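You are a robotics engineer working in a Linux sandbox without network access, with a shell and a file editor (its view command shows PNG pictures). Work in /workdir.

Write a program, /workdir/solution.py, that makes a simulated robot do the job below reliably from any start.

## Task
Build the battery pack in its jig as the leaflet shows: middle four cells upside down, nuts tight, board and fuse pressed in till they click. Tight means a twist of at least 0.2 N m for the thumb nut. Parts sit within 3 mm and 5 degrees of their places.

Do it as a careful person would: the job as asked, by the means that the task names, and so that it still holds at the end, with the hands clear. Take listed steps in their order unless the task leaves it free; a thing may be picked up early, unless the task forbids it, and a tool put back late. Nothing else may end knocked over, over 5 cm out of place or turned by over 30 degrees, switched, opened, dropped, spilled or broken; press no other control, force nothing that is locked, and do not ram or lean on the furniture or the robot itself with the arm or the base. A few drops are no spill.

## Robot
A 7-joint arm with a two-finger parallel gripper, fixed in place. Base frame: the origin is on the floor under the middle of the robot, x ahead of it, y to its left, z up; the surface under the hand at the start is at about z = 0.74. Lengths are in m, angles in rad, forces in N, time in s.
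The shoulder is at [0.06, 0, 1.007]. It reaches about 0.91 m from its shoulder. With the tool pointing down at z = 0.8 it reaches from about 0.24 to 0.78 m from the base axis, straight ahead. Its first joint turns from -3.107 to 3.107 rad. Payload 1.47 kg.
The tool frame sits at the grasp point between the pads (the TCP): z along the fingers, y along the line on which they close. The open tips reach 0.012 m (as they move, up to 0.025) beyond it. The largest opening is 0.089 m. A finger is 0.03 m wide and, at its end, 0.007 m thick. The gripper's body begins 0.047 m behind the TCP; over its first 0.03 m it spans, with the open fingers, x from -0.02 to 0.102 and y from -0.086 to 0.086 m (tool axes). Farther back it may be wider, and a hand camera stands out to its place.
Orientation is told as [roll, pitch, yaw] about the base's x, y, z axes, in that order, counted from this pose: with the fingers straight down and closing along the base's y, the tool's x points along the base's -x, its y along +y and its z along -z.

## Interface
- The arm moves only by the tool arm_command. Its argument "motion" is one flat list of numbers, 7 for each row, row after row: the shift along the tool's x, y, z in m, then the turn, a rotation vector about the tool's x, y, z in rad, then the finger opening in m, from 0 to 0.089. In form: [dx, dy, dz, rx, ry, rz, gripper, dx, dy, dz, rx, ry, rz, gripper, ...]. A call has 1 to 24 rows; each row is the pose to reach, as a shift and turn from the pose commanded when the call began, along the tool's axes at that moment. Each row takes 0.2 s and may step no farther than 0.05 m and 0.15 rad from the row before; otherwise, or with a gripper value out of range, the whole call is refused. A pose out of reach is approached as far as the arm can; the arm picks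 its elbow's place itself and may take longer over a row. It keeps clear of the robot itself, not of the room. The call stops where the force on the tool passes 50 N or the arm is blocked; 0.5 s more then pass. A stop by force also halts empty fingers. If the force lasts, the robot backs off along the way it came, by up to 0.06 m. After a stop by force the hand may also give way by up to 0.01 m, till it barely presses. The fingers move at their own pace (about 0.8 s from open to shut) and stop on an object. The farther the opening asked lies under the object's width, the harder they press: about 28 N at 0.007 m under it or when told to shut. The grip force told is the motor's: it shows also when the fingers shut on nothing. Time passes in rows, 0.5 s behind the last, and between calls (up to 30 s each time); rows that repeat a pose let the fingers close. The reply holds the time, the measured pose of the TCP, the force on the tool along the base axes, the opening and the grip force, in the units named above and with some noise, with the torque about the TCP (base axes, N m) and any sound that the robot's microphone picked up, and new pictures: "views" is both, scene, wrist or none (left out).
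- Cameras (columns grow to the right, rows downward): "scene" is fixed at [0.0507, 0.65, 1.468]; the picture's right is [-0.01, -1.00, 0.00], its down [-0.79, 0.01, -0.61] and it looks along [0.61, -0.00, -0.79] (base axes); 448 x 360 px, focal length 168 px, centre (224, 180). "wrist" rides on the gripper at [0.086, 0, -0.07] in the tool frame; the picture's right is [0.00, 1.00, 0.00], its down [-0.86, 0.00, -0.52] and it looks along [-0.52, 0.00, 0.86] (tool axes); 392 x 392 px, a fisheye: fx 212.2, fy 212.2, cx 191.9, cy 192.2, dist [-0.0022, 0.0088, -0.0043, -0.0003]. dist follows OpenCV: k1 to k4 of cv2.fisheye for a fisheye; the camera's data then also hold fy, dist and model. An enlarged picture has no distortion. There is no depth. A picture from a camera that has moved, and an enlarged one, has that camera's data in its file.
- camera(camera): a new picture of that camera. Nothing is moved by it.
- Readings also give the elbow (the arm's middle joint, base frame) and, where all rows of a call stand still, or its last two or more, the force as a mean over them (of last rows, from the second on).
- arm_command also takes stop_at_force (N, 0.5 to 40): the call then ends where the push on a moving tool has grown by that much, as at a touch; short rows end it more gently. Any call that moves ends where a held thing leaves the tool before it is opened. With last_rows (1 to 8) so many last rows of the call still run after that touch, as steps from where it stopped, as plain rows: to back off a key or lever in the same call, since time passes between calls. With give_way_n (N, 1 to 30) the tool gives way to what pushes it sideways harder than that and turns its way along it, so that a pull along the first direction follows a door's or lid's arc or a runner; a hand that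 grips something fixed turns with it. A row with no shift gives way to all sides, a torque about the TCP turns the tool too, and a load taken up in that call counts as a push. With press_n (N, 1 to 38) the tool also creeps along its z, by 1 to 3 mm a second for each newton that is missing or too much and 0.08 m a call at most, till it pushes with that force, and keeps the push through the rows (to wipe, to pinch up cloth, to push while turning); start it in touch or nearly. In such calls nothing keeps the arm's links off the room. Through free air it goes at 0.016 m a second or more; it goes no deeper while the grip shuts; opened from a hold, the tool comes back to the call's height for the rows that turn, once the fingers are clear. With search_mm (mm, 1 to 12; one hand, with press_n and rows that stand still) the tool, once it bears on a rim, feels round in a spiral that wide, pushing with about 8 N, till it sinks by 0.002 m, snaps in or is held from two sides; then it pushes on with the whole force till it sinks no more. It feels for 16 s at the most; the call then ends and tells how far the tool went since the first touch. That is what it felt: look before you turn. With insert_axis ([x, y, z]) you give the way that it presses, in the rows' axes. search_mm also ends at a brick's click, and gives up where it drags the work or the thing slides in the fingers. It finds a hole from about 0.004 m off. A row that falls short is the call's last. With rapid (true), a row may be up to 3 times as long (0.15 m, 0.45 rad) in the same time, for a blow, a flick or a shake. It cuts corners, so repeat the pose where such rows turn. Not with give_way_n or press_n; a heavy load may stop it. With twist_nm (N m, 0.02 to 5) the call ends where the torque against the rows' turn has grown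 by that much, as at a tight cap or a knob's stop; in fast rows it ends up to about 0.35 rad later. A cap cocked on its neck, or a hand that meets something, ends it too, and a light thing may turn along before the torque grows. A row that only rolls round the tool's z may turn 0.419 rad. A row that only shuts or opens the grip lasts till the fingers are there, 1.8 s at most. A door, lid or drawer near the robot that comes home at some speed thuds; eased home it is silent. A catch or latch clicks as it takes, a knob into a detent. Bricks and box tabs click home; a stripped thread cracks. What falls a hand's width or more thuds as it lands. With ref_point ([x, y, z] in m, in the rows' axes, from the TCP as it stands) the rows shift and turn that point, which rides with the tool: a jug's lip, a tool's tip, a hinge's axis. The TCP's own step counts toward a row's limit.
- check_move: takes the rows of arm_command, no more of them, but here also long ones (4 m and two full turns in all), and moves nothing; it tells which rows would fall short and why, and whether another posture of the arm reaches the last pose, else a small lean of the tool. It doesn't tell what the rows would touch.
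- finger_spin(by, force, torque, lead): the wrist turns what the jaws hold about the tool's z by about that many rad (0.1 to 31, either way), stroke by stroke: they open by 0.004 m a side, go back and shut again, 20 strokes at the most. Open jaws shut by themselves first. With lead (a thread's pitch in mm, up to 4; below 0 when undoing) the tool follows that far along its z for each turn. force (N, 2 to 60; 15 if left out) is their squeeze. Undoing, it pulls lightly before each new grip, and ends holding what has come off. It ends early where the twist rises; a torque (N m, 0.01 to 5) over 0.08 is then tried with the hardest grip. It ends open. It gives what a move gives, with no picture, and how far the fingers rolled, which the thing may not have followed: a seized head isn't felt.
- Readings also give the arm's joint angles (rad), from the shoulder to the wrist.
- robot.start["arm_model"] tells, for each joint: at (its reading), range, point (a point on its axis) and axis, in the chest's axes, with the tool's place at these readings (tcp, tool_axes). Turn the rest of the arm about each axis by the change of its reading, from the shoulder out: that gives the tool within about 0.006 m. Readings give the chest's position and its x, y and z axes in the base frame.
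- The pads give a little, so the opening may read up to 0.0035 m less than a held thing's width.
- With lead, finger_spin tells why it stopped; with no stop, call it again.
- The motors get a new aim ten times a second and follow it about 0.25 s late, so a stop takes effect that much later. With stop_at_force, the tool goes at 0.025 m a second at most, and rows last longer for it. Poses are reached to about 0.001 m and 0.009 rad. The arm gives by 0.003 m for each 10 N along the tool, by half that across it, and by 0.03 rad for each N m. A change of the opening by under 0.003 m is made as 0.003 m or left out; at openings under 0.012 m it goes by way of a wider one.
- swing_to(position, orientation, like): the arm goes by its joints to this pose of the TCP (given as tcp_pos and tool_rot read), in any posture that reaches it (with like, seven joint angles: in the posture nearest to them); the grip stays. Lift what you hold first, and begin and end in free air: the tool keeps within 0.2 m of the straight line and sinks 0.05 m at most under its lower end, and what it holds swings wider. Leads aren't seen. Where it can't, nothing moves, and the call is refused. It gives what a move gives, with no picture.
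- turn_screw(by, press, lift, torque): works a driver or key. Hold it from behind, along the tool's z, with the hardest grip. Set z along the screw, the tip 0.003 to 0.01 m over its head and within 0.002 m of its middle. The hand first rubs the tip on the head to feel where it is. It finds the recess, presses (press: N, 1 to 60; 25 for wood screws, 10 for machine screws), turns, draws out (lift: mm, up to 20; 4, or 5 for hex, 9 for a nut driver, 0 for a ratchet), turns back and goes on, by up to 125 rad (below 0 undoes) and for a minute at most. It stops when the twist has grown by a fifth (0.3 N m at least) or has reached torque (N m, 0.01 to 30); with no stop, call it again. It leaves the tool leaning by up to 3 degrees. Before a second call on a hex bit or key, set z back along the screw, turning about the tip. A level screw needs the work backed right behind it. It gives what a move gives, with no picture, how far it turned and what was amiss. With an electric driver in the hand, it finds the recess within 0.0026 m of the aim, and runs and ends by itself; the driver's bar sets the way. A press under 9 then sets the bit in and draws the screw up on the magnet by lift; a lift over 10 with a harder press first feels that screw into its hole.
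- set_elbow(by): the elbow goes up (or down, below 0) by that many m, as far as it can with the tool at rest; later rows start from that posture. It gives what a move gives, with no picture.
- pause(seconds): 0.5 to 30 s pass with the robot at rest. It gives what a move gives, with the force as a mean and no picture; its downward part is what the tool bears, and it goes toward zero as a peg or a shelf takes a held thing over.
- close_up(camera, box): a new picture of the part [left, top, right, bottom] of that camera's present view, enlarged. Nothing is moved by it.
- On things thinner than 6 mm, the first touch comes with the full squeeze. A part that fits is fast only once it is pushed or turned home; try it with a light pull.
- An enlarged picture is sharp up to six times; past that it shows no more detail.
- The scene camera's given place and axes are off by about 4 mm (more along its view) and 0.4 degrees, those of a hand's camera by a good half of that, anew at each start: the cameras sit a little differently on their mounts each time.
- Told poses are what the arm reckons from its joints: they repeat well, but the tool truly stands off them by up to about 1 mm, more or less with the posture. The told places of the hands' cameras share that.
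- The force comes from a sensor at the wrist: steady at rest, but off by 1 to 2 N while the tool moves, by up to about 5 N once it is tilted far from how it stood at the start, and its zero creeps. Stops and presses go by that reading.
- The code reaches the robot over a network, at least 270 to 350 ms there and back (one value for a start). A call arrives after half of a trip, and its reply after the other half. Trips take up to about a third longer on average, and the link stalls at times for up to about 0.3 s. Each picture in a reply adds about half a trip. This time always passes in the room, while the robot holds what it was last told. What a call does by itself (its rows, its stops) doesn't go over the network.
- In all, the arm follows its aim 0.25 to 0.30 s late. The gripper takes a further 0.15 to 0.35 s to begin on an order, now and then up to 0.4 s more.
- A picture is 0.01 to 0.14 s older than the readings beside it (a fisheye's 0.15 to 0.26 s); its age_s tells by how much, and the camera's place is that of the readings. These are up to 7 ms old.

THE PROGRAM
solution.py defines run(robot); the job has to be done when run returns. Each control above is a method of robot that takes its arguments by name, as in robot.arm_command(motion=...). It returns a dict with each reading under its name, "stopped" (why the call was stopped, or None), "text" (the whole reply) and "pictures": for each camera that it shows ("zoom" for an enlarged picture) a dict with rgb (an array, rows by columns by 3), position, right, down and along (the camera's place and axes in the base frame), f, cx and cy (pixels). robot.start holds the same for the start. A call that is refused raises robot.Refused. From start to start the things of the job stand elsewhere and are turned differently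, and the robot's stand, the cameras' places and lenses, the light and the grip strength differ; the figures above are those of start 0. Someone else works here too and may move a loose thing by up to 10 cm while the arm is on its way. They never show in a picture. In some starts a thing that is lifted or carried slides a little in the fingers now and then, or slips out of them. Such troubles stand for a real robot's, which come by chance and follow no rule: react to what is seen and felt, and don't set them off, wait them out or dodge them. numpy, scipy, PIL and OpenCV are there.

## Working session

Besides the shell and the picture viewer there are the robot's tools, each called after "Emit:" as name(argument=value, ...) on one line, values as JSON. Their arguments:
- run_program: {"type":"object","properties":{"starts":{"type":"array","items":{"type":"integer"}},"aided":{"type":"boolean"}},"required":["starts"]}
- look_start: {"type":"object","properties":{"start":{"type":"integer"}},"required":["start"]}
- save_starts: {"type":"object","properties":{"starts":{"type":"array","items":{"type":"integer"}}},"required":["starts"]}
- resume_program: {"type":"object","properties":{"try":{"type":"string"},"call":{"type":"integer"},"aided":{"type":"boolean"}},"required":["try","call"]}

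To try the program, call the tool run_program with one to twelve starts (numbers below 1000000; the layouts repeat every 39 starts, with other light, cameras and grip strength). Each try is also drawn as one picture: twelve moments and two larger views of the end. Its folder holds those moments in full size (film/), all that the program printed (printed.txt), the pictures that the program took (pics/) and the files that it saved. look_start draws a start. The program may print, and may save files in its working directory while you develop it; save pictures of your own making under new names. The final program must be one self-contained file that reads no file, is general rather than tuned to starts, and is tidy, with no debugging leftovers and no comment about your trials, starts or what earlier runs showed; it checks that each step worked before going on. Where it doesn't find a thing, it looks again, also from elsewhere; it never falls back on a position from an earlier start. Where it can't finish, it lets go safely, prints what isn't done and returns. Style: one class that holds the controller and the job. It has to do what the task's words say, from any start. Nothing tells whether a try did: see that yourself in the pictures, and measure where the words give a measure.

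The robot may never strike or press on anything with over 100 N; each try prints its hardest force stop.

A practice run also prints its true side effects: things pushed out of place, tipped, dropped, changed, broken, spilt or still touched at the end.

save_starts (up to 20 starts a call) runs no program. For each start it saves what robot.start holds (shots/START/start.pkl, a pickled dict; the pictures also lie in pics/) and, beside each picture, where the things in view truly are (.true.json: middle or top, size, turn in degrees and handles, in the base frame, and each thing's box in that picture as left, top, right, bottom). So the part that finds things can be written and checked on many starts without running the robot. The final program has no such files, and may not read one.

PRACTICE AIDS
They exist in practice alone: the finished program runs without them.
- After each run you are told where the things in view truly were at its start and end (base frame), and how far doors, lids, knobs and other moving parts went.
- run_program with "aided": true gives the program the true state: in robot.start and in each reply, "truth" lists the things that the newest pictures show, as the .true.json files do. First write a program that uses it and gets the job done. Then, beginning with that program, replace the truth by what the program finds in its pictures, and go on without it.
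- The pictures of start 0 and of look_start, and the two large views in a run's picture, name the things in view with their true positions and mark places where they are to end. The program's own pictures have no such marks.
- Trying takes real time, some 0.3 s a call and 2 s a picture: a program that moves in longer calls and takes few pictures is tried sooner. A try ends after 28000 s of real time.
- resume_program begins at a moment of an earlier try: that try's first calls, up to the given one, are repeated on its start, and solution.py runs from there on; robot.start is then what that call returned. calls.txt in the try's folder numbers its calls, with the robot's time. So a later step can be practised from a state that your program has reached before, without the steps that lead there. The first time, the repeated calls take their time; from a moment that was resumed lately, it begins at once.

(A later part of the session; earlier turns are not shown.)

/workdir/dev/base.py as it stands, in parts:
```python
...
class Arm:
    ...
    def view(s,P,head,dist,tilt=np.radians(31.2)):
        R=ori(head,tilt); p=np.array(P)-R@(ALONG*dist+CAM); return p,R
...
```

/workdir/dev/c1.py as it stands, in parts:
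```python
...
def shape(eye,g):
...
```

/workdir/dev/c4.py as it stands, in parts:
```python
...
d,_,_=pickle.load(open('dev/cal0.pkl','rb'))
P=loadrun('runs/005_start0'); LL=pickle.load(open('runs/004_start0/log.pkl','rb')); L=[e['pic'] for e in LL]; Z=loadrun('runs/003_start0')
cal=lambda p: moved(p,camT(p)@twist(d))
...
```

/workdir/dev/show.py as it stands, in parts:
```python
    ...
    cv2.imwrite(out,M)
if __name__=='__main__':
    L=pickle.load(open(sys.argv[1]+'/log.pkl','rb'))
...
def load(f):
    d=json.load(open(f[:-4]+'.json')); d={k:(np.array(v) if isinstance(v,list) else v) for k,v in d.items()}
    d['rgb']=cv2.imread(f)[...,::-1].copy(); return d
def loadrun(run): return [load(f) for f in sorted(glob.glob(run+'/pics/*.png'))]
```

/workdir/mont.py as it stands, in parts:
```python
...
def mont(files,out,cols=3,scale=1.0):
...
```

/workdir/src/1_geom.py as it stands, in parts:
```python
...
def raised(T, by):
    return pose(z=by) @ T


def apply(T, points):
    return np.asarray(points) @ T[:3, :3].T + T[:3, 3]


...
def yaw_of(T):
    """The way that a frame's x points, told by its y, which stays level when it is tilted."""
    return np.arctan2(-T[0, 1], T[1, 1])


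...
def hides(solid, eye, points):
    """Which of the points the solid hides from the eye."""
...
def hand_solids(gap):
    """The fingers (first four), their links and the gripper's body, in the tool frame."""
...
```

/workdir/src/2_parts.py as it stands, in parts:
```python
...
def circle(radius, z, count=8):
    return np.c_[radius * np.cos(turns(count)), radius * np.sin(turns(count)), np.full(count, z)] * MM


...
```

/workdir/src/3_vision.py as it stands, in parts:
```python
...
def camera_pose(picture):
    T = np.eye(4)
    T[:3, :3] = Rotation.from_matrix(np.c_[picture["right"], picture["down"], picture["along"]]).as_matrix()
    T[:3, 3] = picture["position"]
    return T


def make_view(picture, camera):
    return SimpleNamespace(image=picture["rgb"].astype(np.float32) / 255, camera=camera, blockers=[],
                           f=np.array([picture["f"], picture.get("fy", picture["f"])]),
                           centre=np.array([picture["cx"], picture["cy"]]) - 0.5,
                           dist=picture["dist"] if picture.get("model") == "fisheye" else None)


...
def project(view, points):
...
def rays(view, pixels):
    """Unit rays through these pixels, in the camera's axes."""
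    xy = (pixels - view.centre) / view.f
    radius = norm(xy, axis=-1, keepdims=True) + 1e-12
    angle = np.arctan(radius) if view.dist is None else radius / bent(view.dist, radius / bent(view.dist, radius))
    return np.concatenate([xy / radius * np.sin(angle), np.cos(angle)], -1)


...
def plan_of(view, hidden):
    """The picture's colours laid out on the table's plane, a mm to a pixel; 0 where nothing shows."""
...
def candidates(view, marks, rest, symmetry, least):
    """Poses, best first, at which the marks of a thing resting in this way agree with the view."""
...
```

View /workdir/pics/a.png

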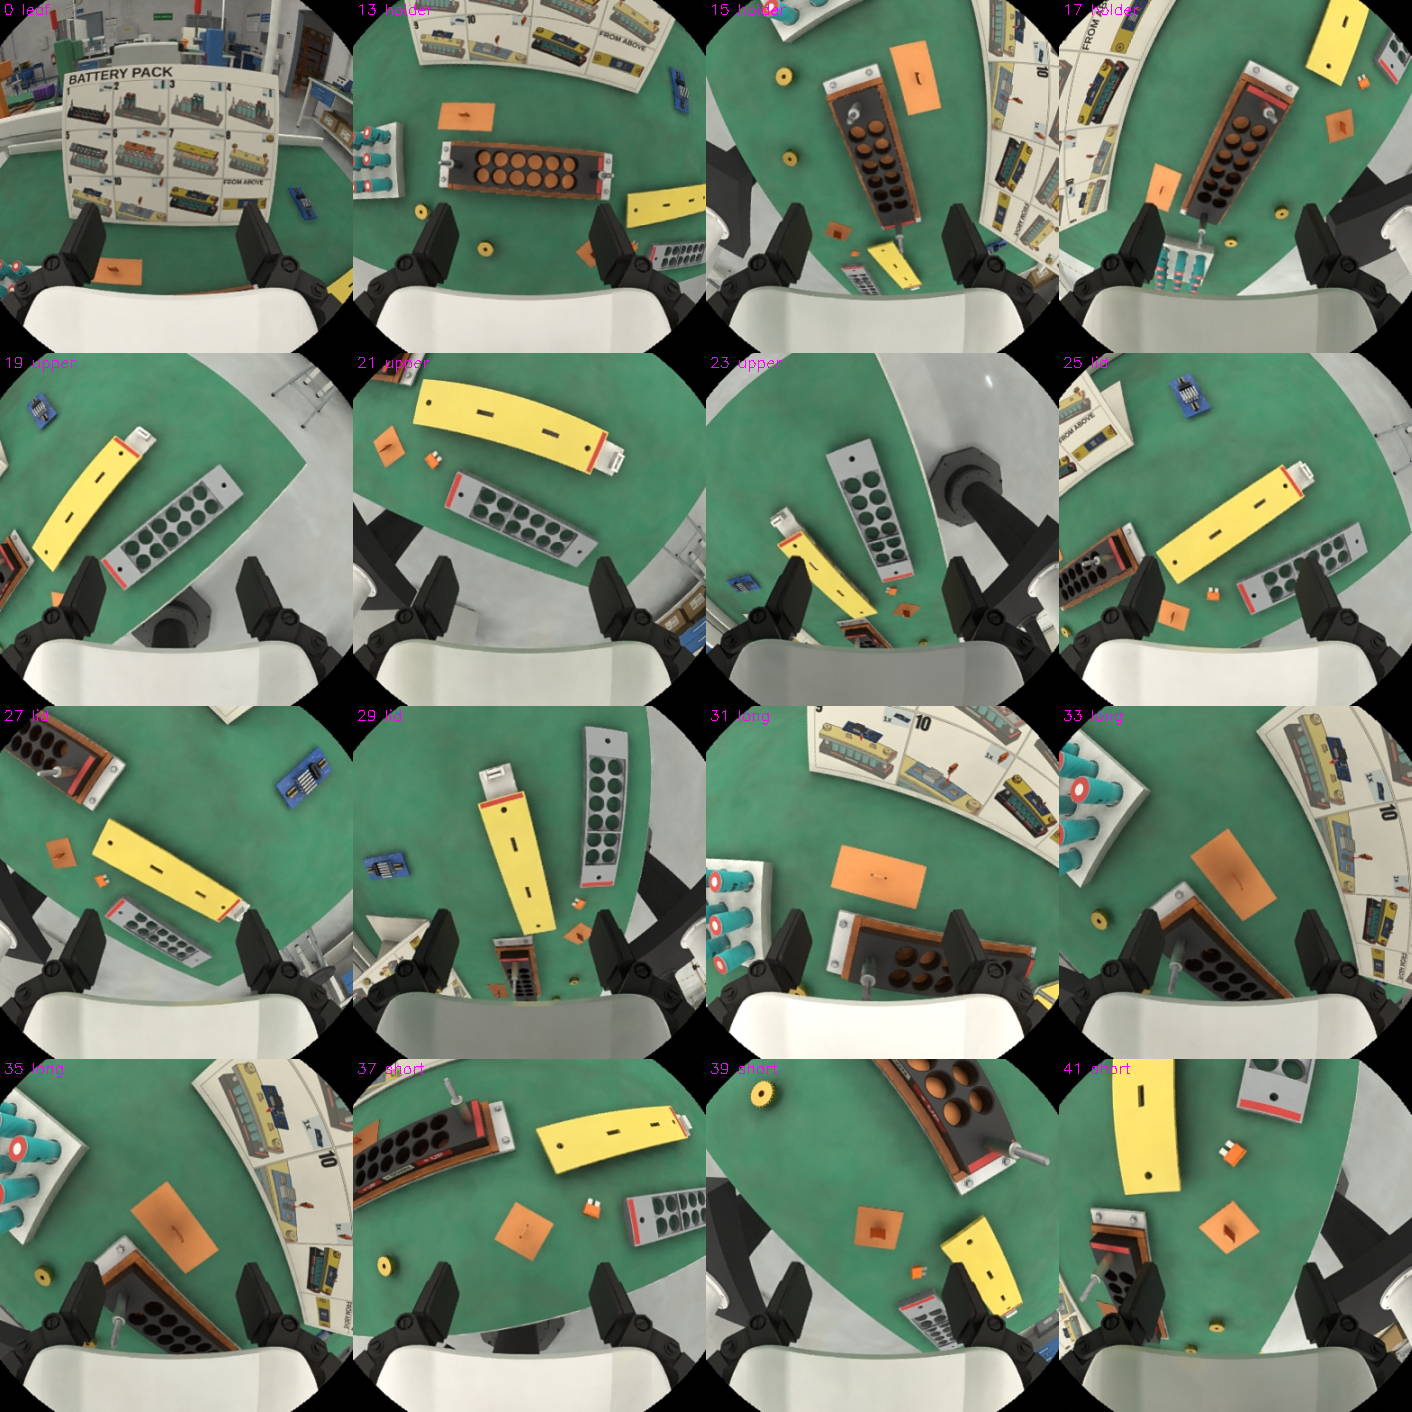

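```bash
cd /workdir && cat > build.sh <<'E'
#!/bin/bash
# ./build.sh [final|lib]
cd /workdir
case "$1" in
 final) cat src/[1-6]_*.py | grep -v '#DBG' > solution.py ;;
 lib) cat src/[1-6]_*.py > dev/lib.py ;;
 *) cat src/[1-6]_*.py src/9_dev.py > solution.py; cat src/[1-6]_*.py > dev/lib.py ;;
esac
python3 -m py_compile solution.py && wc -l solution.py
E
chmod +x build.sh; ./build.sh lib; python3 - <<'E'
import json,glob
for s in range(20):
    out=[]
    for cam in ('scene','wrist'):
        t=json.load(open(f'shots/{s}/pics/000_{cam}.true.json'))
        for th in t['things']:
            if th['name'] in('blade fuse','fuse','clamp lid') or 'fuse' in th['name']: out.append((th['name'],th['centre'],th['size'],th['tilt']))
    print(s,sorted(set(map(str,out))))
E
```

```text
135 solution.py
0 ["('clamp lid', [0.566, 0.155, 0.76], [0.224, 0.056, 0.005], 0)"]
1 ["('clamp lid', [0.588, 0.163, 0.76], [0.224, 0.056, 0.005], 0)"]
2 ["('clamp lid', [0.53, 0.177, 0.76], [0.224, 0.056, 0.005], 0)"]
3 ["('clamp lid', [0.618, 0.171, 0.76], [0.224, 0.056, 0.005], 0)"]
4 ["('clamp lid', [0.762, 0.125, 0.76], [0.224, 0.056, 0.005], 0)"]
5 ["('clamp lid', [0.586, 0.104, 0.76], [0.224, 0.056, 0.005], 0)"]
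6 ["('clamp lid', [0.588, 0.116, 0.76], [0.224, 0.056, 0.005], 0)"]
7 ["('clamp lid', [0.519, 0.209, 0.76], [0.224, 0.056, 0.005], 0)"]
8 ["('clamp lid', [0.573, 0.12, 0.76], [0.224, 0.056, 0.005], 0)"]
9 ["('clamp lid', [0.636, 0.091, 0.76], [0.224, 0.056, 0.005], 0)"]
10 ["('clamp lid', [0.696, 0.189, 0.76], [0.224, 0.056, 0.005], 0)"]
11 ["('clamp lid', [0.549, -0.503, 0.76], [0.224, 0.056, 0.005], 0)"]
12 ["('clamp lid', [0.596, 0.141, 0.76], [0.224, 0.056, 0.005], 0)"]
13 ["('clamp lid', [0.642, 0.244, 0.76], [0.224, 0.056, 0.005], 0)"]
14 ["('clamp lid', [0.564, 0.151, 0.76], [0.224, 0.056, 0.005], 0)"]
15 ["('clamp lid', [0.665, 0.103, 0.76], [0.224, 0.056, 0.005], 0)", "('flat fuse', [0.637, 0.238, 0.742], [0.006, 0.019, 0.019], 87)", "('fused circuit board', [0.737, 0.132, 0.749], [0.104, 0.044, 0.019], 0)"]
16 ["('clamp lid', [0.552, 0.184, 0.76], [0.224, 0.056, 0.005], 0)"]
17 ["('clamp lid', [0.55, 0.178, 0.76], [0.224, 0.056, 0.005], 0)"]
18 ["('clamp lid', [0.408, 0.243, 0.76], [0.224, 0.056, 0.005], 0)"]
19 ["('clamp lid', [0.6, -0.35, 0.76], [0.224, 0.056, 0.005], 0)"]
```

```bash
cd /workdir && cat > dev/t1.py <<'E'
import sys,pickle,time; sys.path.insert(0,'dev')
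from lib import *
from show import grid as mont
np.set_printoptions(suppress=True,linewidth=200,precision=4)
L=pickle.load(open('runs/004_start0/log.pkl','rb'))
def toolT(e):
    T=np.eye(4); T[:3,:3]=e['R']; T[:3,3]=e['p']; return T
def hidden(view,tool,gap):
    H,W=view.image.shape[:2]
    px=np.stack(np.meshgrid(np.arange(W),np.arange(H)),-1).astype(float)
    C=inv(tool)@view.camera
    pts=C[:3,3]+0.5*rays(view,px)@C[:3,:3].T
    m=norm(px-view.centre,axis=-1)>view.f[0]*1.0
    for s in hand_solids(gap): m|=hides(s,C[:3,3],pts)
    return cv2.dilate(m.astype(np.uint8),np.ones((5,5),np.uint8))>0
def draw(im,view,thing,T,col=(255,0,255),k=1):
    rows=np.vstack(thing.edges(apply(inv(T),view.camera[:3,3])/MM))
    for u,v in project(view,apply(T,rows[:,:3])):
        if 0<=u<392 and 0<=v<392: cv2.circle(im,(int(round((u+.5)*k-.5)),int(round((v+.5)*k-.5))),0 if k==1 else 1,col,-1)
if __name__=='__main__':
    ims=[]
    for i in map(int,sys.argv[1:]):
        e=L[i]; v=make_view(e['pic'],camera_pose(e['pic']))
        t0=time.time(); h=hidden(v,toolT(e),e['gap']); t1=time.time(); v.plan=plan_of(v,h); t2=time.time()
        im=e['pic']['rgb'].copy(); im[h]=im[h]//2+60
        im=cv2.resize(im,None,fx=2,fy=2,interpolation=cv2.INTER_CUBIC)
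        print('pic',i,'hid %.2f plan %.2f'%(t1-t0,t2-t1))
        for p,rest,hs,marks,sym in SOUGHT:
            for hh in hs:
                t0=time.time(); c=candidates(v,marks,raised(rest,TABLE+hh*MM),sym,0.45); dt=time.time()-t0
                print('  ',p.name,hh,'%.2fs'%dt,[(round(s,2),*(T[:2,3]).round(3),round(np.degrees(yaw_of(T)))) for s,T in c][:13].__repr__().replace('np.float64',''))
                for s,T in c: draw(im,v,p,T,k=2)
        ims.append(im)
    mont(ims,'pics/a.png',2)
E
python3 dev/t1.py 13 15 19 25
```

```text
pic 13 hid 0.29 plan 0.15
   leaflet 0 0.09s [((1.0), (0.512), (0.515), -48)]
   jig 8 0.00s [((1.0), (0.393), (0.384), -46)]
   tray 0 0.04s [((0.59), (0.202), (0.6), 53)]
   upper cell holder 0 0.00s []
   clamp lid 18 0.00s []
   clamp lid 0 0.00s []
   circuit board 0 0.00s [((1.0), (0.763), (0.299), 45)]
   long copper strip 0 0.01s [((0.96), (0.377), (0.517), 131), ((0.51), (0.396), (0.383), 131), ((0.47), (0.395), (0.497), 41), ((0.47), (0.375), (0.401), 131)]
   short copper strip 0 0.02s [((0.71), (0.434), (0.345), 42), ((0.6), (0.357), (0.421), 138), ((0.6), (0.376), (0.402), 138), ((0.6), (0.414), (0.364), 138), ((0.5), (0.361), (0.533), 43), ((0.5), (0.394), (0.499), 43), ((0.48), (0.461), (0.335), 138), ((0.47), (0.328), (0.431), 42), ((0.47), (0.347), (0.451), 42), ((0.46), (0.396), (0.383), 138)]
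   thumb nut 0 0.00s [((1.0), (0.218), (0.444), 0), ((1.0), (0.265), (0.331), 0), ((0.6), (0.497), (0.233), 0), ((0.56), (0.604), (0.486), 0), ((0.5), (0.582), (0.541), 0), ((0.5), (0.654), (0.111), 0), ((0.5), (0.738), (0.574), 0)]
   fuse 0 0.04s [((0.78), (0.63), (0.468), 112), ((0.78), (0.594), (0.603), 138), ((0.78), (0.63), (0.642), 132), ((0.78), (0.524), (0.597), 146), ((0.78), (0.509), (0.772), -26), ((0.75), (0.714), (0.57), 45), ((0.67), (0.711), (0.587), 51), ((0.67), (0.717), (0.527), 112), ((0.67), (0.767), (0.56), 158), ((0.62), (0.559), (0.717), 45), ((0.62), (0.78), (0.563), 135), ((0.6), (0.617), (0.663), -30), ((0.58), (0.509), (0.312), 130)]
   cell 3 0.00s [((1.0), (0.195), (0.523), 0), ((1.0), (0.22), (0.557), 0), ((1.0), (0.245), (0.591), 0)]
   upside-down cell 0 0.01s [((0.52), (0.203), (0.587), 0), ((0.47), (0.327), (0.45), 0), ((0.47), (0.518), (0.077), 0)]
   cell 0 0.01s [((0.88), (0.202), (0.517), 142), ((0.75), (0.227), (0.552), 138), ((0.68), (0.249), (0.585), 123), ((0.62), (0.585), (0.469), 110), ((0.55), (0.201), (0.612), 112), ((0.52), (0.12), (0.565), 53), ((0.52), (0.209), (0.551), 59), ((0.52), (0.145), (0.604), 55), ((0.51), (0.238), (0.616), 164), ((0.5), (0.183), (0.517), 54), ((0.47), (0.179), (0.522), 120), ((0.47), (0.189), (0.567), 130)]
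pic 15 hid 0.19 plan 0.10
   leaflet 0 0.04s []
   jig 8 0.00s [((0.5), (0.392), (0.383), -45)]
   tray 0 0.03s []
   upper cell holder 0 0.00s []
   clamp lid 18 0.00s []
   clamp lid 0 0.00s []
   circuit board 0 0.00s []
   long copper strip 0 0.01s [((0.96), (0.377), (0.515), 135), ((0.5), (0.344), (0.453), 131), ((0.5), (0.379), (0.391), 134), ((0.46), (0.419), (0.202), 0), ((0.46), (0.392), (0.228), 90)]
   short copper strip 0 0.03s [((1.0), (0.392), (0.202), 0), ((0.72), (0.362), (0.411), 136), ((0.71), (0.382), (0.393), 42), ((0.52), (0.313), (0.437), 42), ((0.52), (0.336), (0.461), 134), ((0.5), (0.361), (0.532), 43), ((0.5), (0.395), (0.498), 42), ((0.47), (0.374), (0.428), 69)]
   thumb nut 0 0.00s [((1.0), (0.219), (0.445), 0), ((1.0), (0.265), (0.331), 0), ((0.63), (0.619), (0.47), 0), ((0.54), (0.445), (0.169), 0), ((0.53), (0.648), (0.113), 0), ((0.5), (0.474), (0.198), 0), ((0.5), (0.494), (0.229), 0), ((0.5), (0.6), (0.518), 0), ((0.5), (0.642), (0.118), 0)]
   fuse 0 0.04s [((1.0), (0.465), (0.15), -170), ((0.89), (0.628), (0.559), 105), ((0.88), (0.286), (0.454), -48), ((0.78), (0.537), (0.573), 114), ((0.75), (0.304), (0.47), -60), ((0.75), (0.312), (0.479), -57), ((0.75), (0.327), (0.493), -54), ((0.74), (0.733), (0.559), -67), ((0.71), (0.636), (0.618), 8), ((0.71), (0.663), (0.597), 15), ((0.68), (0.517), (0.309), 161), ((0.67), (0.652), (0.442), 96), ((0.56), (0.477), (0.621), 112)]
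   cell 3 0.00s []
   upside-down cell 0 0.01s [((0.88), (0.327), (0.45), 0)]
   cell 0 0.00s [((0.56), (0.594), (0.464), 110), ((0.5), (0.172), (0.518), 10)]
pic 19 hid 0.20 plan 0.09
   leaflet 0 0.05s []
   jig 8 0.00s []
   tray 0 0.03s []
   upper cell holder 0 0.00s [((1.0), (0.539), (0.019), 132)]
   clamp lid 18 0.00s [((1.0), (0.567), (0.158), -38)]
   clamp lid 0 0.00s [((0.9), (0.574), (0.162), -38)]
   circuit board 0 0.00s [((0.75), (0.763), (0.296), 42)]
   long copper strip 0 0.00s []
   short copper strip 0 0.01s [((0.53), (0.453), (0.31), 42)]
   thumb nut 0 0.00s [((0.6), (0.497), (0.241), 0), ((0.6), (0.629), (0.083), 0), ((0.6), (0.655), (0.118), 0), ((0.5), (0.473), (0.209), 0)]
   fuse 0 0.01s [((0.78), (0.66), (0.076), 158), ((0.75), (0.457), (0.275), 90), ((0.75), (0.507), (0.323), 150), ((0.68), (0.672), (0.091), 158), ((0.62), (0.476), (0.291), 120), ((0.62), (0.487), (0.302), 120), ((0.62), (0.493), (0.308), 120), ((0.5), (0.373), (0.351), 45), ((0.5), (0.382), (0.342), 45)]
   cell 3 0.00s []
   upside-down cell 0 0.01s [((0.48), (0.54), (0.023), 0)]
   cell 0 0.00s []
pic 25 hid 0.19 plan 0.09
   leaflet 0 0.05s []
   jig 8 0.00s []
   tray 0 0.03s [((0.55), (0.676), (0.459), 39)]
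   upper cell holder 0 0.00s [((1.0), (0.539), (0.019), 132)]
   clamp lid 18 0.00s [((0.8), (0.565), (0.156), -35)]
   clamp lid 0 0.00s [((0.75), (0.57), (0.151), -35)]
   circuit board 0 0.00s [((1.0), (0.765), (0.299), 42)]
   long copper strip 0 0.01s [((0.5), (0.435), (0.325), 136)]
   short copper strip 0 0.01s [((0.67), (0.394), (0.202), 0), ((0.54), (0.475), (0.33), 136), ((0.46), (0.437), (0.325), 55)]
   thumb nut 0 0.00s [((0.6), (0.471), (0.204), 0), ((0.6), (0.629), (0.084), 0), ((0.56), (0.582), (0.521), 0), ((0.54), (0.653), (0.114), 0), ((0.5), (0.497), (0.236), 0)]
   fuse 0 0.02s [((1.0), (0.466), (0.152), -169), ((0.89), (0.607), (0.521), 165), ((0.88), (0.507), (0.318), 150), ((0.75), (0.481), (0.295), 120), ((0.75), (0.49), (0.304), 120), ((0.71), (0.47), (0.281), 129), ((0.68), (0.663), (0.073), 156), ((0.68), (0.673), (0.086), 152), ((0.58), (0.678), (0.415), 150), ((0.57), (0.27), (0.456), 0), ((0.56), (0.685), (0.423), 158)]
   cell 3 0.00s []
   upside-down cell 0 0.01s [((1.0), (0.464), (0.315), 0), ((0.49), (0.545), (0.075), 0)]
   cell 0 0.00s []
```

View /workdir/pics/a.png

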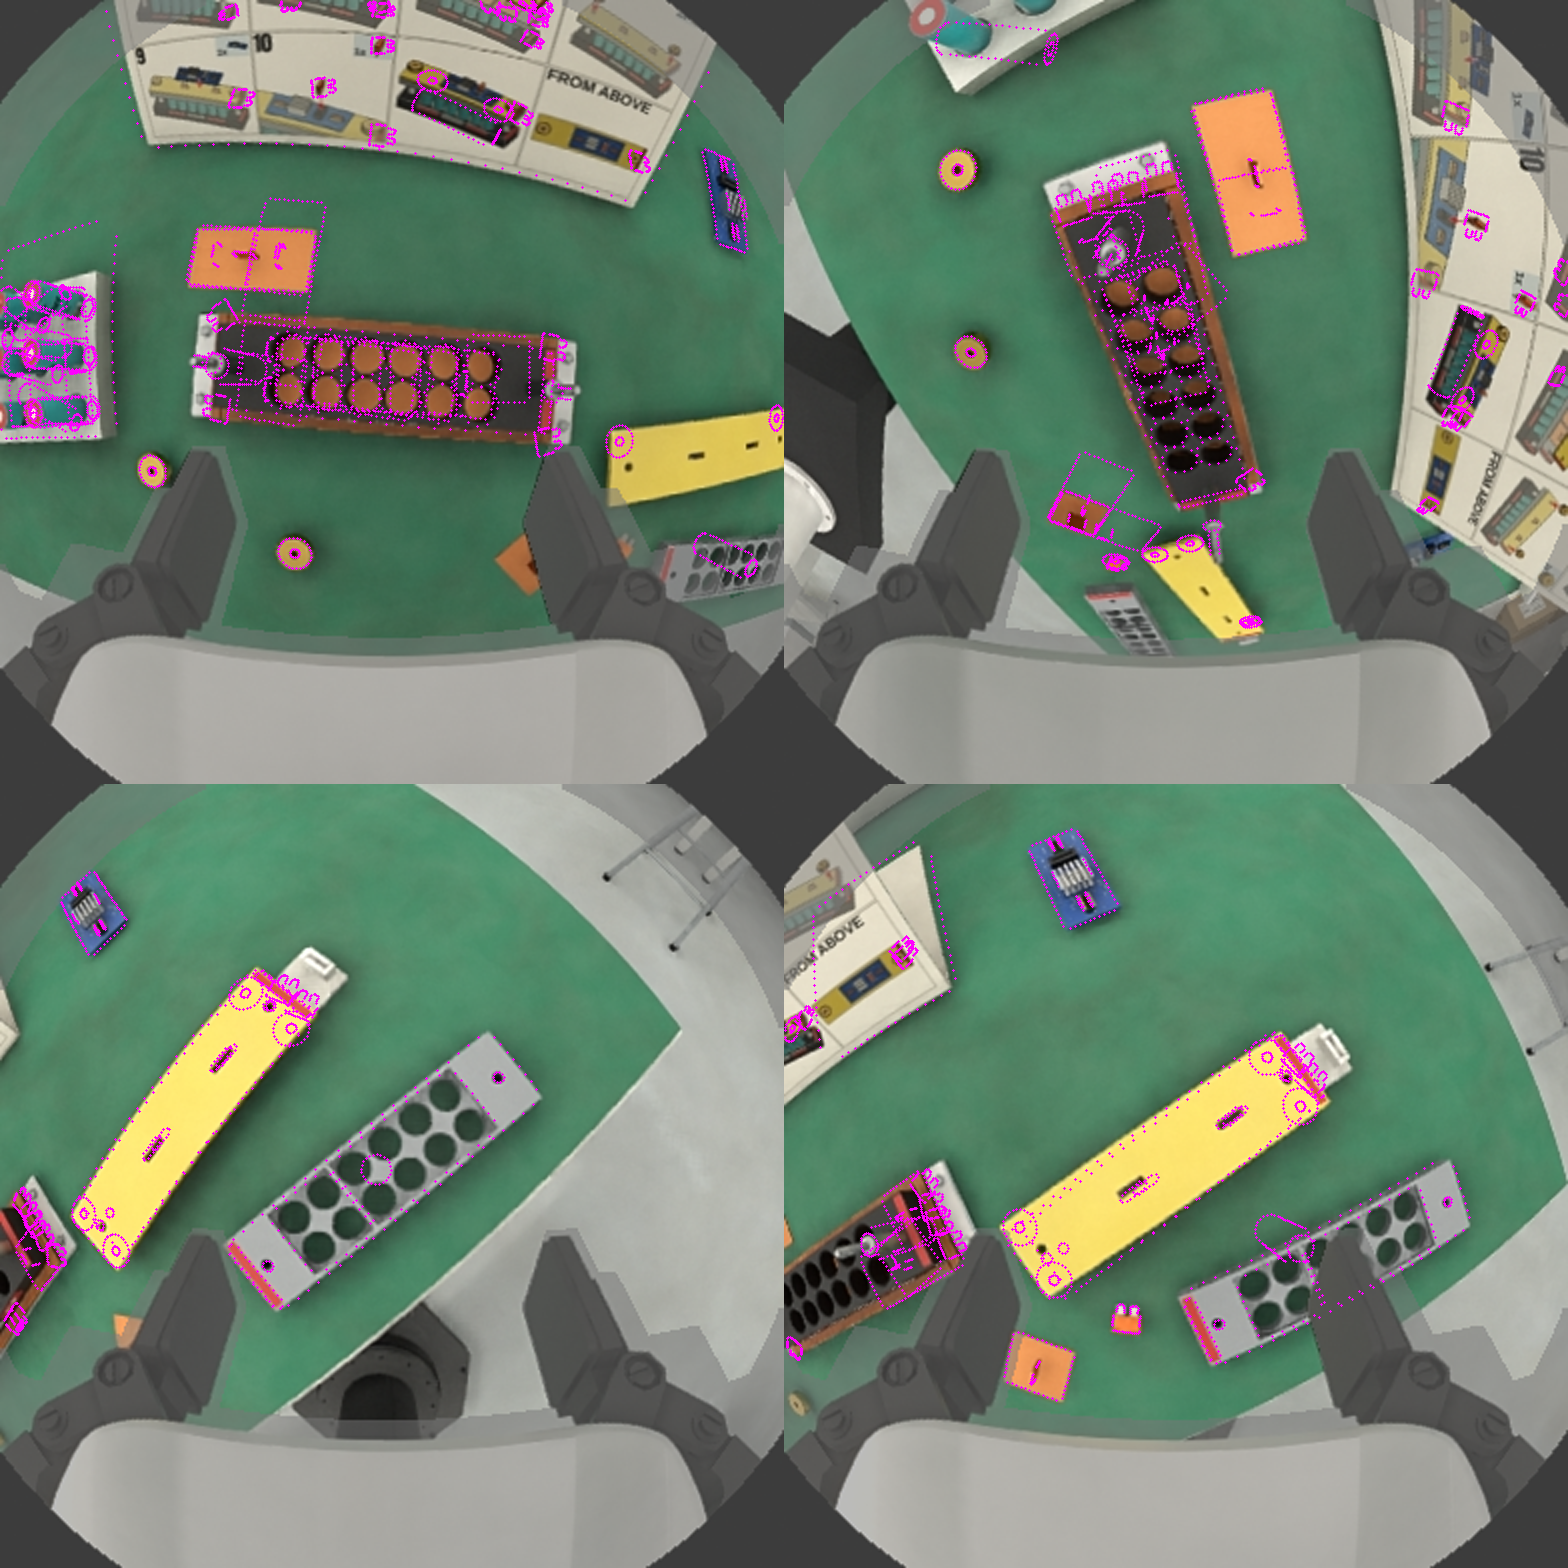

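```bash
cd /workdir && cat runs/005_start0/pics/*_wrist.json 2>/dev/null | head -c 700; echo; ls runs/005_start0/pics | head -12; python3 - <<'E'
import sys; sys.path.insert(0,'dev')
from show import *
P=loadrun('runs/005_start0')
for p in P[2:6]+P[-2:]: print({k:v for k,v in p.items() if k!='rgb'})
E
head -c 2500 runs/006_start0/printed.txt; cat dev/e3.py
```

```text
{"position": [0.0553, 0.3706, 1.0733], "right": [-0.001, 1.0, 0.0004], "down": [0.8556, 0.0007, 0.5176], "along": [0.5176, 0.0009, -0.8556], "f": 212.2, "cx": 191.9, "cy": 192.2, "fy": 212.2, "dist": [-0.0022, 0.0088, -0.0043, -0.0003], "model": "fisheye", "age_s": 0.201}{"position": [0.3912, 0.3809, 1.0353], "right": [0.7535, -0.6573, 0.0015], "down": [-0.6573, -0.7535, -0.0022], "along": [0.0025, 0.0006, -1.0], "f": 212.2, "cx": 191.9, "cy": 192.2, "fy": 212.2, "dist": [-0.0022, 0.0088, -0.0043, -0.0003], "model": "fisheye", "age_s": 0.197}{"position": [0.4796, 0.4819, 0.9988], "right": [0.7538, -0.657, -0.0001], "down": [-0.5644, -0.6476, 0.5119], "along": [-0.3364, -0.3857, -0.8591], "f"
000_scene.json
000_scene.png
000_wrist.json
000_wrist.png
047_wrist.json
047_wrist.png
048_zoom.json
048_zoom.png
053_wrist.json
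053_wrist.png
054_zoom.json
054_zoom.png
{'position': array([0.3912, 0.3809, 1.0353]), 'right': array([ 0.7535, -0.6573,  0.0015]), 'down': array([-0.6573, -0.7535, -0.0022]), 'along': array([ 2.5e-03,  6.0e-04, -1.0e+00]), 'f': 212.2, 'cx': 191.9, 'cy': 192.2, 'fy': 212.2, 'dist': array([-0.0022,  0.0088, -0.0043, -0.0003]), 'model': 'fisheye', 'age_s': 0.197}
{'position': array([0.3912, 0.3809, 1.0353]), 'right': array([ 0.7535, -0.6573,  0.0015]), 'down': array([-0.6573, -0.7535, -0.0022]), 'along': array([ 2.5e-03,  6.0e-04, -1.0e+00]), 'f': 550.4, 'cx': 195.6, 'cy': 196.3, 'age_s': 0.197}
{'position': array([0.4796, 0.4819, 0.9988]), 'right': array([ 7.538e-01, -6.570e-01, -1.000e-04]), 'down': array([-0.5644, -0.6476,  0.5119]), 'along': array([-0.3364, -0.3857, -0.8591]), 'f': 212.2, 'cx': 191.9, 'cy': 192.2, 'fy': 212.2, 'dist': array([-0.0022,  0.0088, -0.0043, -0.0003]), 'model': 'fisheye', 'age_s': 0.188}
{'position': array([0.4796, 0.4819, 0.9988]), 'right': array([ 7.538e-01, -6.570e-01, -1.000e-04]), 'down': array([-0.5643, -0.6476,  0.5119]), 'along': array([-0.3364, -0.3857, -0.8591]), 'f': 550.4, 'cx': 195.6, 'cy': 196.3, 'age_s': 0.204}
{'position': array([ 0.5288, -0.0114,  0.9546]), 'right': array([ 6.418e-01, -7.669e-01,  1.000e-04]), 'down': array([-0.5969, -0.4997, -0.6277]), 'along': array([ 0.4814,  0.4027, -0.7785]), 'f': 212.2, 'cx': 191.9, 'cy': 192.2, 'fy': 212.2, 'dist': array([-0.0022,  0.0088, -0.0043, -0.0003]), 'model': 'fisheye', 'age_s': 0.181}
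{'position': array([ 0.5288, -0.0114,  0.9547]), 'right': array([ 6.417e-01, -7.669e-01,  2.000e-04]), 'down': array([-0.5969, -0.4997, -0.6277]), 'along': array([ 0.4815,  0.4026, -0.7784]), 'f': 799.3, 'cx': 199.5, 'cy': 200.6, 'age_s': 0.198}
ik [ 0.85  0.16 -0.    1.98 -0.    1.   -0.72] 0.0
swing t=2.9 err mm [-0.7  0.   0.7] rot [ 0.      0.     -0.0002] [ 0.841  0.162  0.014  1.981 -0.002  0.998 -0.716] 
(0, 0, 0, 0) 1 [ 0.3  0.  -0.5  0.   2.  -0.2] [ 0.4  0.1 -0.3  0.   0.  -0.2]
(0.3, 0, 0, 2) 1 [ 0.1  0.1 -0.3  0.   0.  -2.2] [ 0.1  0.1 -0.3  0.   0.  -2.2]
(0.6, 0, 0, 4) 1 [-0.2  0.1 -0.3  0.   0.  -4.2] [-0.2  0.1 -0.3  0.   0.  -4.2]
(0.8999999999999999, 0, 0, 6) 1 [-0.5  0.1 -0.3  0.   0.  -6.2] [-0.5  0.1 -0.3  0.   0.  -6.2]
(1.2, 0, 0, 8) 1 [ 0.2  0.  -0.3  0.   0.   0.8] [ 0.1  0.  -0.3  0.   0.   0.8]
(1.5, 0, 0, 10) 1 [-0.2  0.  -0.3  0.   0.  -1.2] [-0.2  0.  -0.3  0.   0.  -1.2]
(1.8, 0, 0, 12) 1 [-0.5  0.  -0.3  0.   0.  -3.2] [-0.5  0.  -0.3  0.   0.  -3.2]
(2.0999999999999996, 0, 0, 14) 1 [ 0.5  0.1 -0.4  0.   0.  -5.2] [ 0.5  0.2 -0.4  0.   0.  -5.2]
(0.0, 0.0, 0, 0) 2 [ 0.5  0.5  0.1 -2.   2.  -0.2] [ 0.6  0.4  0.1 -2.   2.  -0.2]
(0.3, 0.3, 0, 2) 2 [ 0.3  0.4  0.3 -0.   2.  -0.2] [ 0.3  0.3  0.2 -0.   2.  -0.2]
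(0.6, 0.6, 0, 4) 2 [ 0.3  0.3 -0.3  0.   0.  -4.2] [ 0.3  0.2 -0.2  0.   0.  -2.2]
(0.8999999999999999, 0.8999999999999999, 0, 6) 2 [-0.1  0.1  0.3  2.   0.   0.8] [-0.2 -0.1  0.   0.   0.   0.8]
(1.2, 1.2, 0, 8) 2 [ 0.4  0.6 -0.1  2.   0.  -1.2] [ 0.3  0.6 -0.1  2.   0.  -1.2]
(0.0, 0.0, 0, 0) 6 [-0.2 -0.2 -0.3  2.  -0.  -2.2] [-0.1 -0.2 -0.3  2.  -0.  -2.2]
(0.3, 0.3, 0, 2) 6 [-0.4 -0.5 -0.2  0.   0.  -4.2] [-0.4 -0.5 -0.2  0.   0.  -4.2]
(0.6, 0.6, 0, 4) 6 [ 0.2 -0.3  0.   0.   0.  -0.2] [ 0.2 -0.3  0.   0.   0.  -0.2]
(0.8999999999999999, 0.8999999999999999, 0, 6) 6 [-0.3  0.7  0.4  0.   0.  -2.2] [-0.2 -0.3  0.3  0.   0.  -2.2]
(1.2, 1.2, 0, 8) 6 [-0.5 -0.3  0.3  0.   0.   0.8] [-0.4 -0.3  0.3  0.   0.   0.8]
(0.0, 0.0, 0, 0) 3 [ 0.   0.2  0.5  2.  -2.  -2.2] [ 0.   0.2  0.4  2.  -2.  -2.2]
(0.3, 0.3, 0, 2) 3 [-0.3 -0.2  0.2  0.   0.  -0.2] [-0.3 -0.2  0.1 -0.   2.  -0.2]
(0.6, 0.6, 0, 4) 3 [-0.  -0.5 -0.2  0.   0.  -0.2] [-0.  -0.4 -0.1  0.   0.  -0.2]
(0.8999999999999999, 0.8999999999999999, 0, 6) 3 [-0.2 -0.3 -0.2  0.   0.  -2.2] [-0.3 -0.1 -0.2  0.   0.  -2.2]
(0.9, 0.9, -20, 6) 2 [-0.1 -0.2 -0.4 -0.   2.  -2.2] [ 0.  -0.1 -0.1  0.   0.  -2.2]
(0.9, 0.9, -40, 6) 1 [-0.3 -0.4 -0.5 -0.   2.  -2.2] [-0.1 -0.2 -0.   0.   0.  -2.2]
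(0, 0, 0, 0) 1 [ 0.  -0.3  0.1  2.  -0.  -0.2] [ 0.  -0.3  0.1  0.   2.  -3.2]
ik [ 1.37  0.15 -0.    2.26 -0.    0.74  0.17] 0.0
swing t=77.7 err mm [-0.5  0.3  0.1] rot [ 0.0019 -0.0007  0.0046] [ 1.299  0.15   0.077  2.257 -0.0def run(robot):
    a=Arm(robot); np.set_printoptions(suppress=True,linewidth=200)
    H=np.array([0.392,0.381,0.92]); R=ori(np.pi/2)
    fly(a,H,R); cur=[np.zeros(3),0.]
    def to(*pts,**kw):
        rows=[]
        Rc=Rz(cur[1])@R
        for p in pts: rows+=[*(Rc.T@(np.array(p[:3])/1000-cur[0])),0,0,-(p[3]/1000-cur[1]),0.089]
        r=a.take(robot.arm_command(motion=[float(v) for v in rows],**kw)); cur[0]=np.array(pts[-1][:3])/1000; cur[1]=pts[-1][3]/1000
        e=lambda: np.r_[(a.p-H)*1000-pts[-1][:3],Rot.from_matrix(a.R@(Rz(cur[1])@R).T).as_rotvec()*1000].round(1)
        e1=e(); a.take(robot.pause(seconds=0.5)); print(pts[-1],len(pts),e1,e())
    to((0,0,0,0))
    for k in range(7): to((.3*k+.3,0,0,2*k+2))
    for k in range(5):
        t=(.3*k,.3*k,0,2*k); to((t[0]+4,t[1]+4,4,t[3]+30),t)
    for k in range(5):
        t=(.3*k,.3*k,0,2*k); u=(t[0]+3,t[1]+3,3,t[3]+20); to(u,u,u,t,t,t)
    for k in range(4):
        t=(.3*k,.3*k,0,2*k); u=(t[0]+20,t[1]+20,20,t[3]+100); to(u,t,t)
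    to((.9,.9,-10,6),(.9,.9,-20,6),stop_at_force=5)
    to((.9,.9,-40,6),stop_at_force=5)
    to((0,0,0,0))
    P=np.array([0.15,0.45,0.74]); fly(a,P+[0,0,.1],ori(1.2)); a.go(P+[0,0,.05],grip=0.0,hold=5)
    r=a.go(P+[0,0,.015],stop_at_force=3); print(r['text']); print(a.p)
    for k in range(2):
        r=a.take(robot.arm_command(motion=[0,0,0,0,0,0,0]*2)); print(a.p,r['contact_force'])
    r=a.take(robot.arm_command(motion=[0,0,-.02,0,0,0,0]*2)); print(a.p,r['contact_force'])
    r=a.take(robot.arm_command(motion=[0,0,0,0,0,0,0]*10,press_n=10)); print(r['text'])
    r=a.take(robot.arm_command(motion=[0,0,-.02,0,0,0,0]*2)); print(a.p,r['contact_force'])
    r=robot.check_move(motion=[0,0,-.02,0,0,0,0,0.6,0,0,0,0,0,0]); print(r)
```

```bash
cd /workdir && python3 - <<'E'
import sys,pickle; sys.path.insert(0,'dev')
from lib import *
np.set_printoptions(suppress=True,linewidth=200,precision=4)
for s in range(20):
    st=pickle.load(open(f'shots/{s}/start.pkl','rb'))
    T=np.eye(4); T[:3,:3]=Rotation.from_euler('xyz',st['tool_rot']).as_matrix()@FINGERS_DOWN; T[:3,3]=st['tcp_pos']
    M=inv(T)@camera_pose(st['pictures']['wrist'])
    print(s,st['tcp_pos'],st['tool_rot'],M[:3,3],M[:3,0],M[:3,2],st['pictures']['wrist']['f'],st['chest position'])
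E
```

```text
0 [0.1414, 0.3706, 1.0024] [-0.001, 0.0, 0.0] [ 0.0861 -0.0001 -0.0709] [ 0.001   1.     -0.0014] [-0.5176  0.0017  0.8556] 212.2 [-0.0002, -0.0001, 1.0071]
1 [0.3452, 0.2721, 0.9966] [-0.002, 0.0, 0.0] [ 0.0861 -0.0001 -0.0707] [0.0004 1.     0.0007] [-0.5182 -0.0004  0.8552] 212.2 [-0.0, -0.0002, 1.0071]
2 [-0.0066, 0.4528, 1.0939] [0.0, 0.0, 0.0] [ 0.0852 -0.0001 -0.0709] [-0.0012  1.     -0.0004] [-0.5183 -0.0003  0.8552] 212.2 [0.0, 0.0001, 1.0068]
3 [-0.0056, 0.4322, 1.0208] [0.0, 0.0, 0.0] [ 0.0859 -0.0002 -0.0706] [ 0.0004  1.     -0.0005] [-0.5176  0.0007  0.8556] 212.2 [0.0001, -0.0, 1.007]
4 [0.2321, 0.4087, 1.0209] [0.0, 0.0, 0.0] [ 0.0856 -0.0004 -0.0705] [ 0.0007  1.     -0.0013] [-0.5169  0.0015  0.8561] 212.2 [0.0001, -0.0, 1.007]
5 [0.2003, 0.3068, 1.0206] [0.0, 0.0, 0.0] [ 0.0861 -0.0003 -0.0705] [0.0004 1.     0.0003] [-0.517  -0.0001  0.856 ] 212.2 [0.0001, -0.0, 1.007]
6 [0.1808, 0.4504, 1.0942] [0.0, 0.0, 0.002] [ 0.0852 -0.0001 -0.0707] [-0.0014  1.     -0.0001] [-0.5167 -0.0006  0.8562] 212.2 [-0.0003, -0.0001, 1.0068]
7 [0.3631, 0.1266, 1.1013] [0.0, 0.0, 0.002] [ 0.0859 -0.0003 -0.0705] [-0.0029  1.      0.    ] [-0.517  -0.0015  0.856 ] 212.2 [0.0002, 0.0, 1.007]
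8 [0.3895, 0.3655, 1.0679] [0.0, 0.0, 0.002] [ 0.0861  0.0002 -0.0709] [-0.0013  1.     -0.0007] [-0.5168 -0.0001  0.8561] 212.2 [-0.0001, 0.0, 1.0071]
9 [0.0736, 0.4778, 0.9969] [0.0, 0.0, 0.0] [ 0.0858  0.0004 -0.0708] [ 0.0003  1.     -0.0007] [-0.5166  0.0007  0.8562] 212.2 [0.0, 0.0001, 1.0069]
10 [0.4686, 0.2563, 1.0211] [0.0, 0.0, 0.0] [ 0.0855 -0.0004 -0.0706] [ 0.0004  1.     -0.0001] [-0.5183  0.0002  0.8552] 212.2 [0.0003, 0.0001, 1.0071]
11 [0.4618, 0.079, 1.0065] [0.0, 0.0, 0.002] [ 0.0856 -0.     -0.071 ] [ 0.0012  1.     -0.    ] [-0.517   0.0006  0.856 ] 212.2 [-0.0, -0.0, 1.007]
12 [0.028, 0.4026, 1.0416] [0.0, 0.0, 0.0] [ 0.086   0.0006 -0.0707] [-0.0001  1.     -0.0004] [-0.5184  0.0003  0.8551] 212.2 [0.0001, -0.0, 1.0071]
13 [0.373, 0.1193, 1.0992] [0.0, 0.0, 0.0] [ 0.0859 -0.0008 -0.071 ] [-0.0003  1.      0.0005] [-0.518  -0.0006  0.8554] 212.2 [-0.0, 0.0002, 1.007]
14 [0.4091, 0.216, 1.0546] [0.0, 0.0, 0.0] [ 0.0857  0.0004 -0.0708] [ 0.0005  1.     -0.0004] [-0.5166  0.0006  0.8562] 212.2 [0.0001, -0.0001, 1.0071]
15 [0.4449, 0.1288, 1.0023] [-0.003, -0.004, 0.002] [ 0.0852  0.0002 -0.0708] [0.0005 1.     0.0001] [-0.5154  0.0002  0.857 ] 212.2 [0.0, -0.0002, 1.0071]
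16 [-0.0688, 0.5036, 1.0634] [0.0, 0.0, 0.0] [ 0.0864  0.0004 -0.0709] [0.0012 1.     0.0008] [-0.5172 -0.      0.8559] 212.2 [-0.0001, 0.0002, 1.007]
17 [-0.0628, 0.432, 1.009] [0.0, 0.0, 0.0] [ 0.0859 -0.0003 -0.0706] [0.0004 1.     0.0011] [-0.518  -0.0007  0.8554] 212.2 [-0.0001, 0.0, 1.007]
18 [-0.1166, 0.494, 1.0095] [0.0, 0.0, 0.0] [ 0.0858  0.0003 -0.0707] [ 0.0003  1.     -0.0001] [-0.5181  0.0002  0.8553] 212.2 [0.0, -0.0001, 1.0069]
19 [0.463, 0.0003, 1.0352] [0.0, 0.0, 0.001] [ 0.0855 -0.0002 -0.0705] [ 0.0003  1.     -0.0004] [-0.5168  0.0005  0.8561] 212.2 [-0.0001, 0.0, 1.0071]
```

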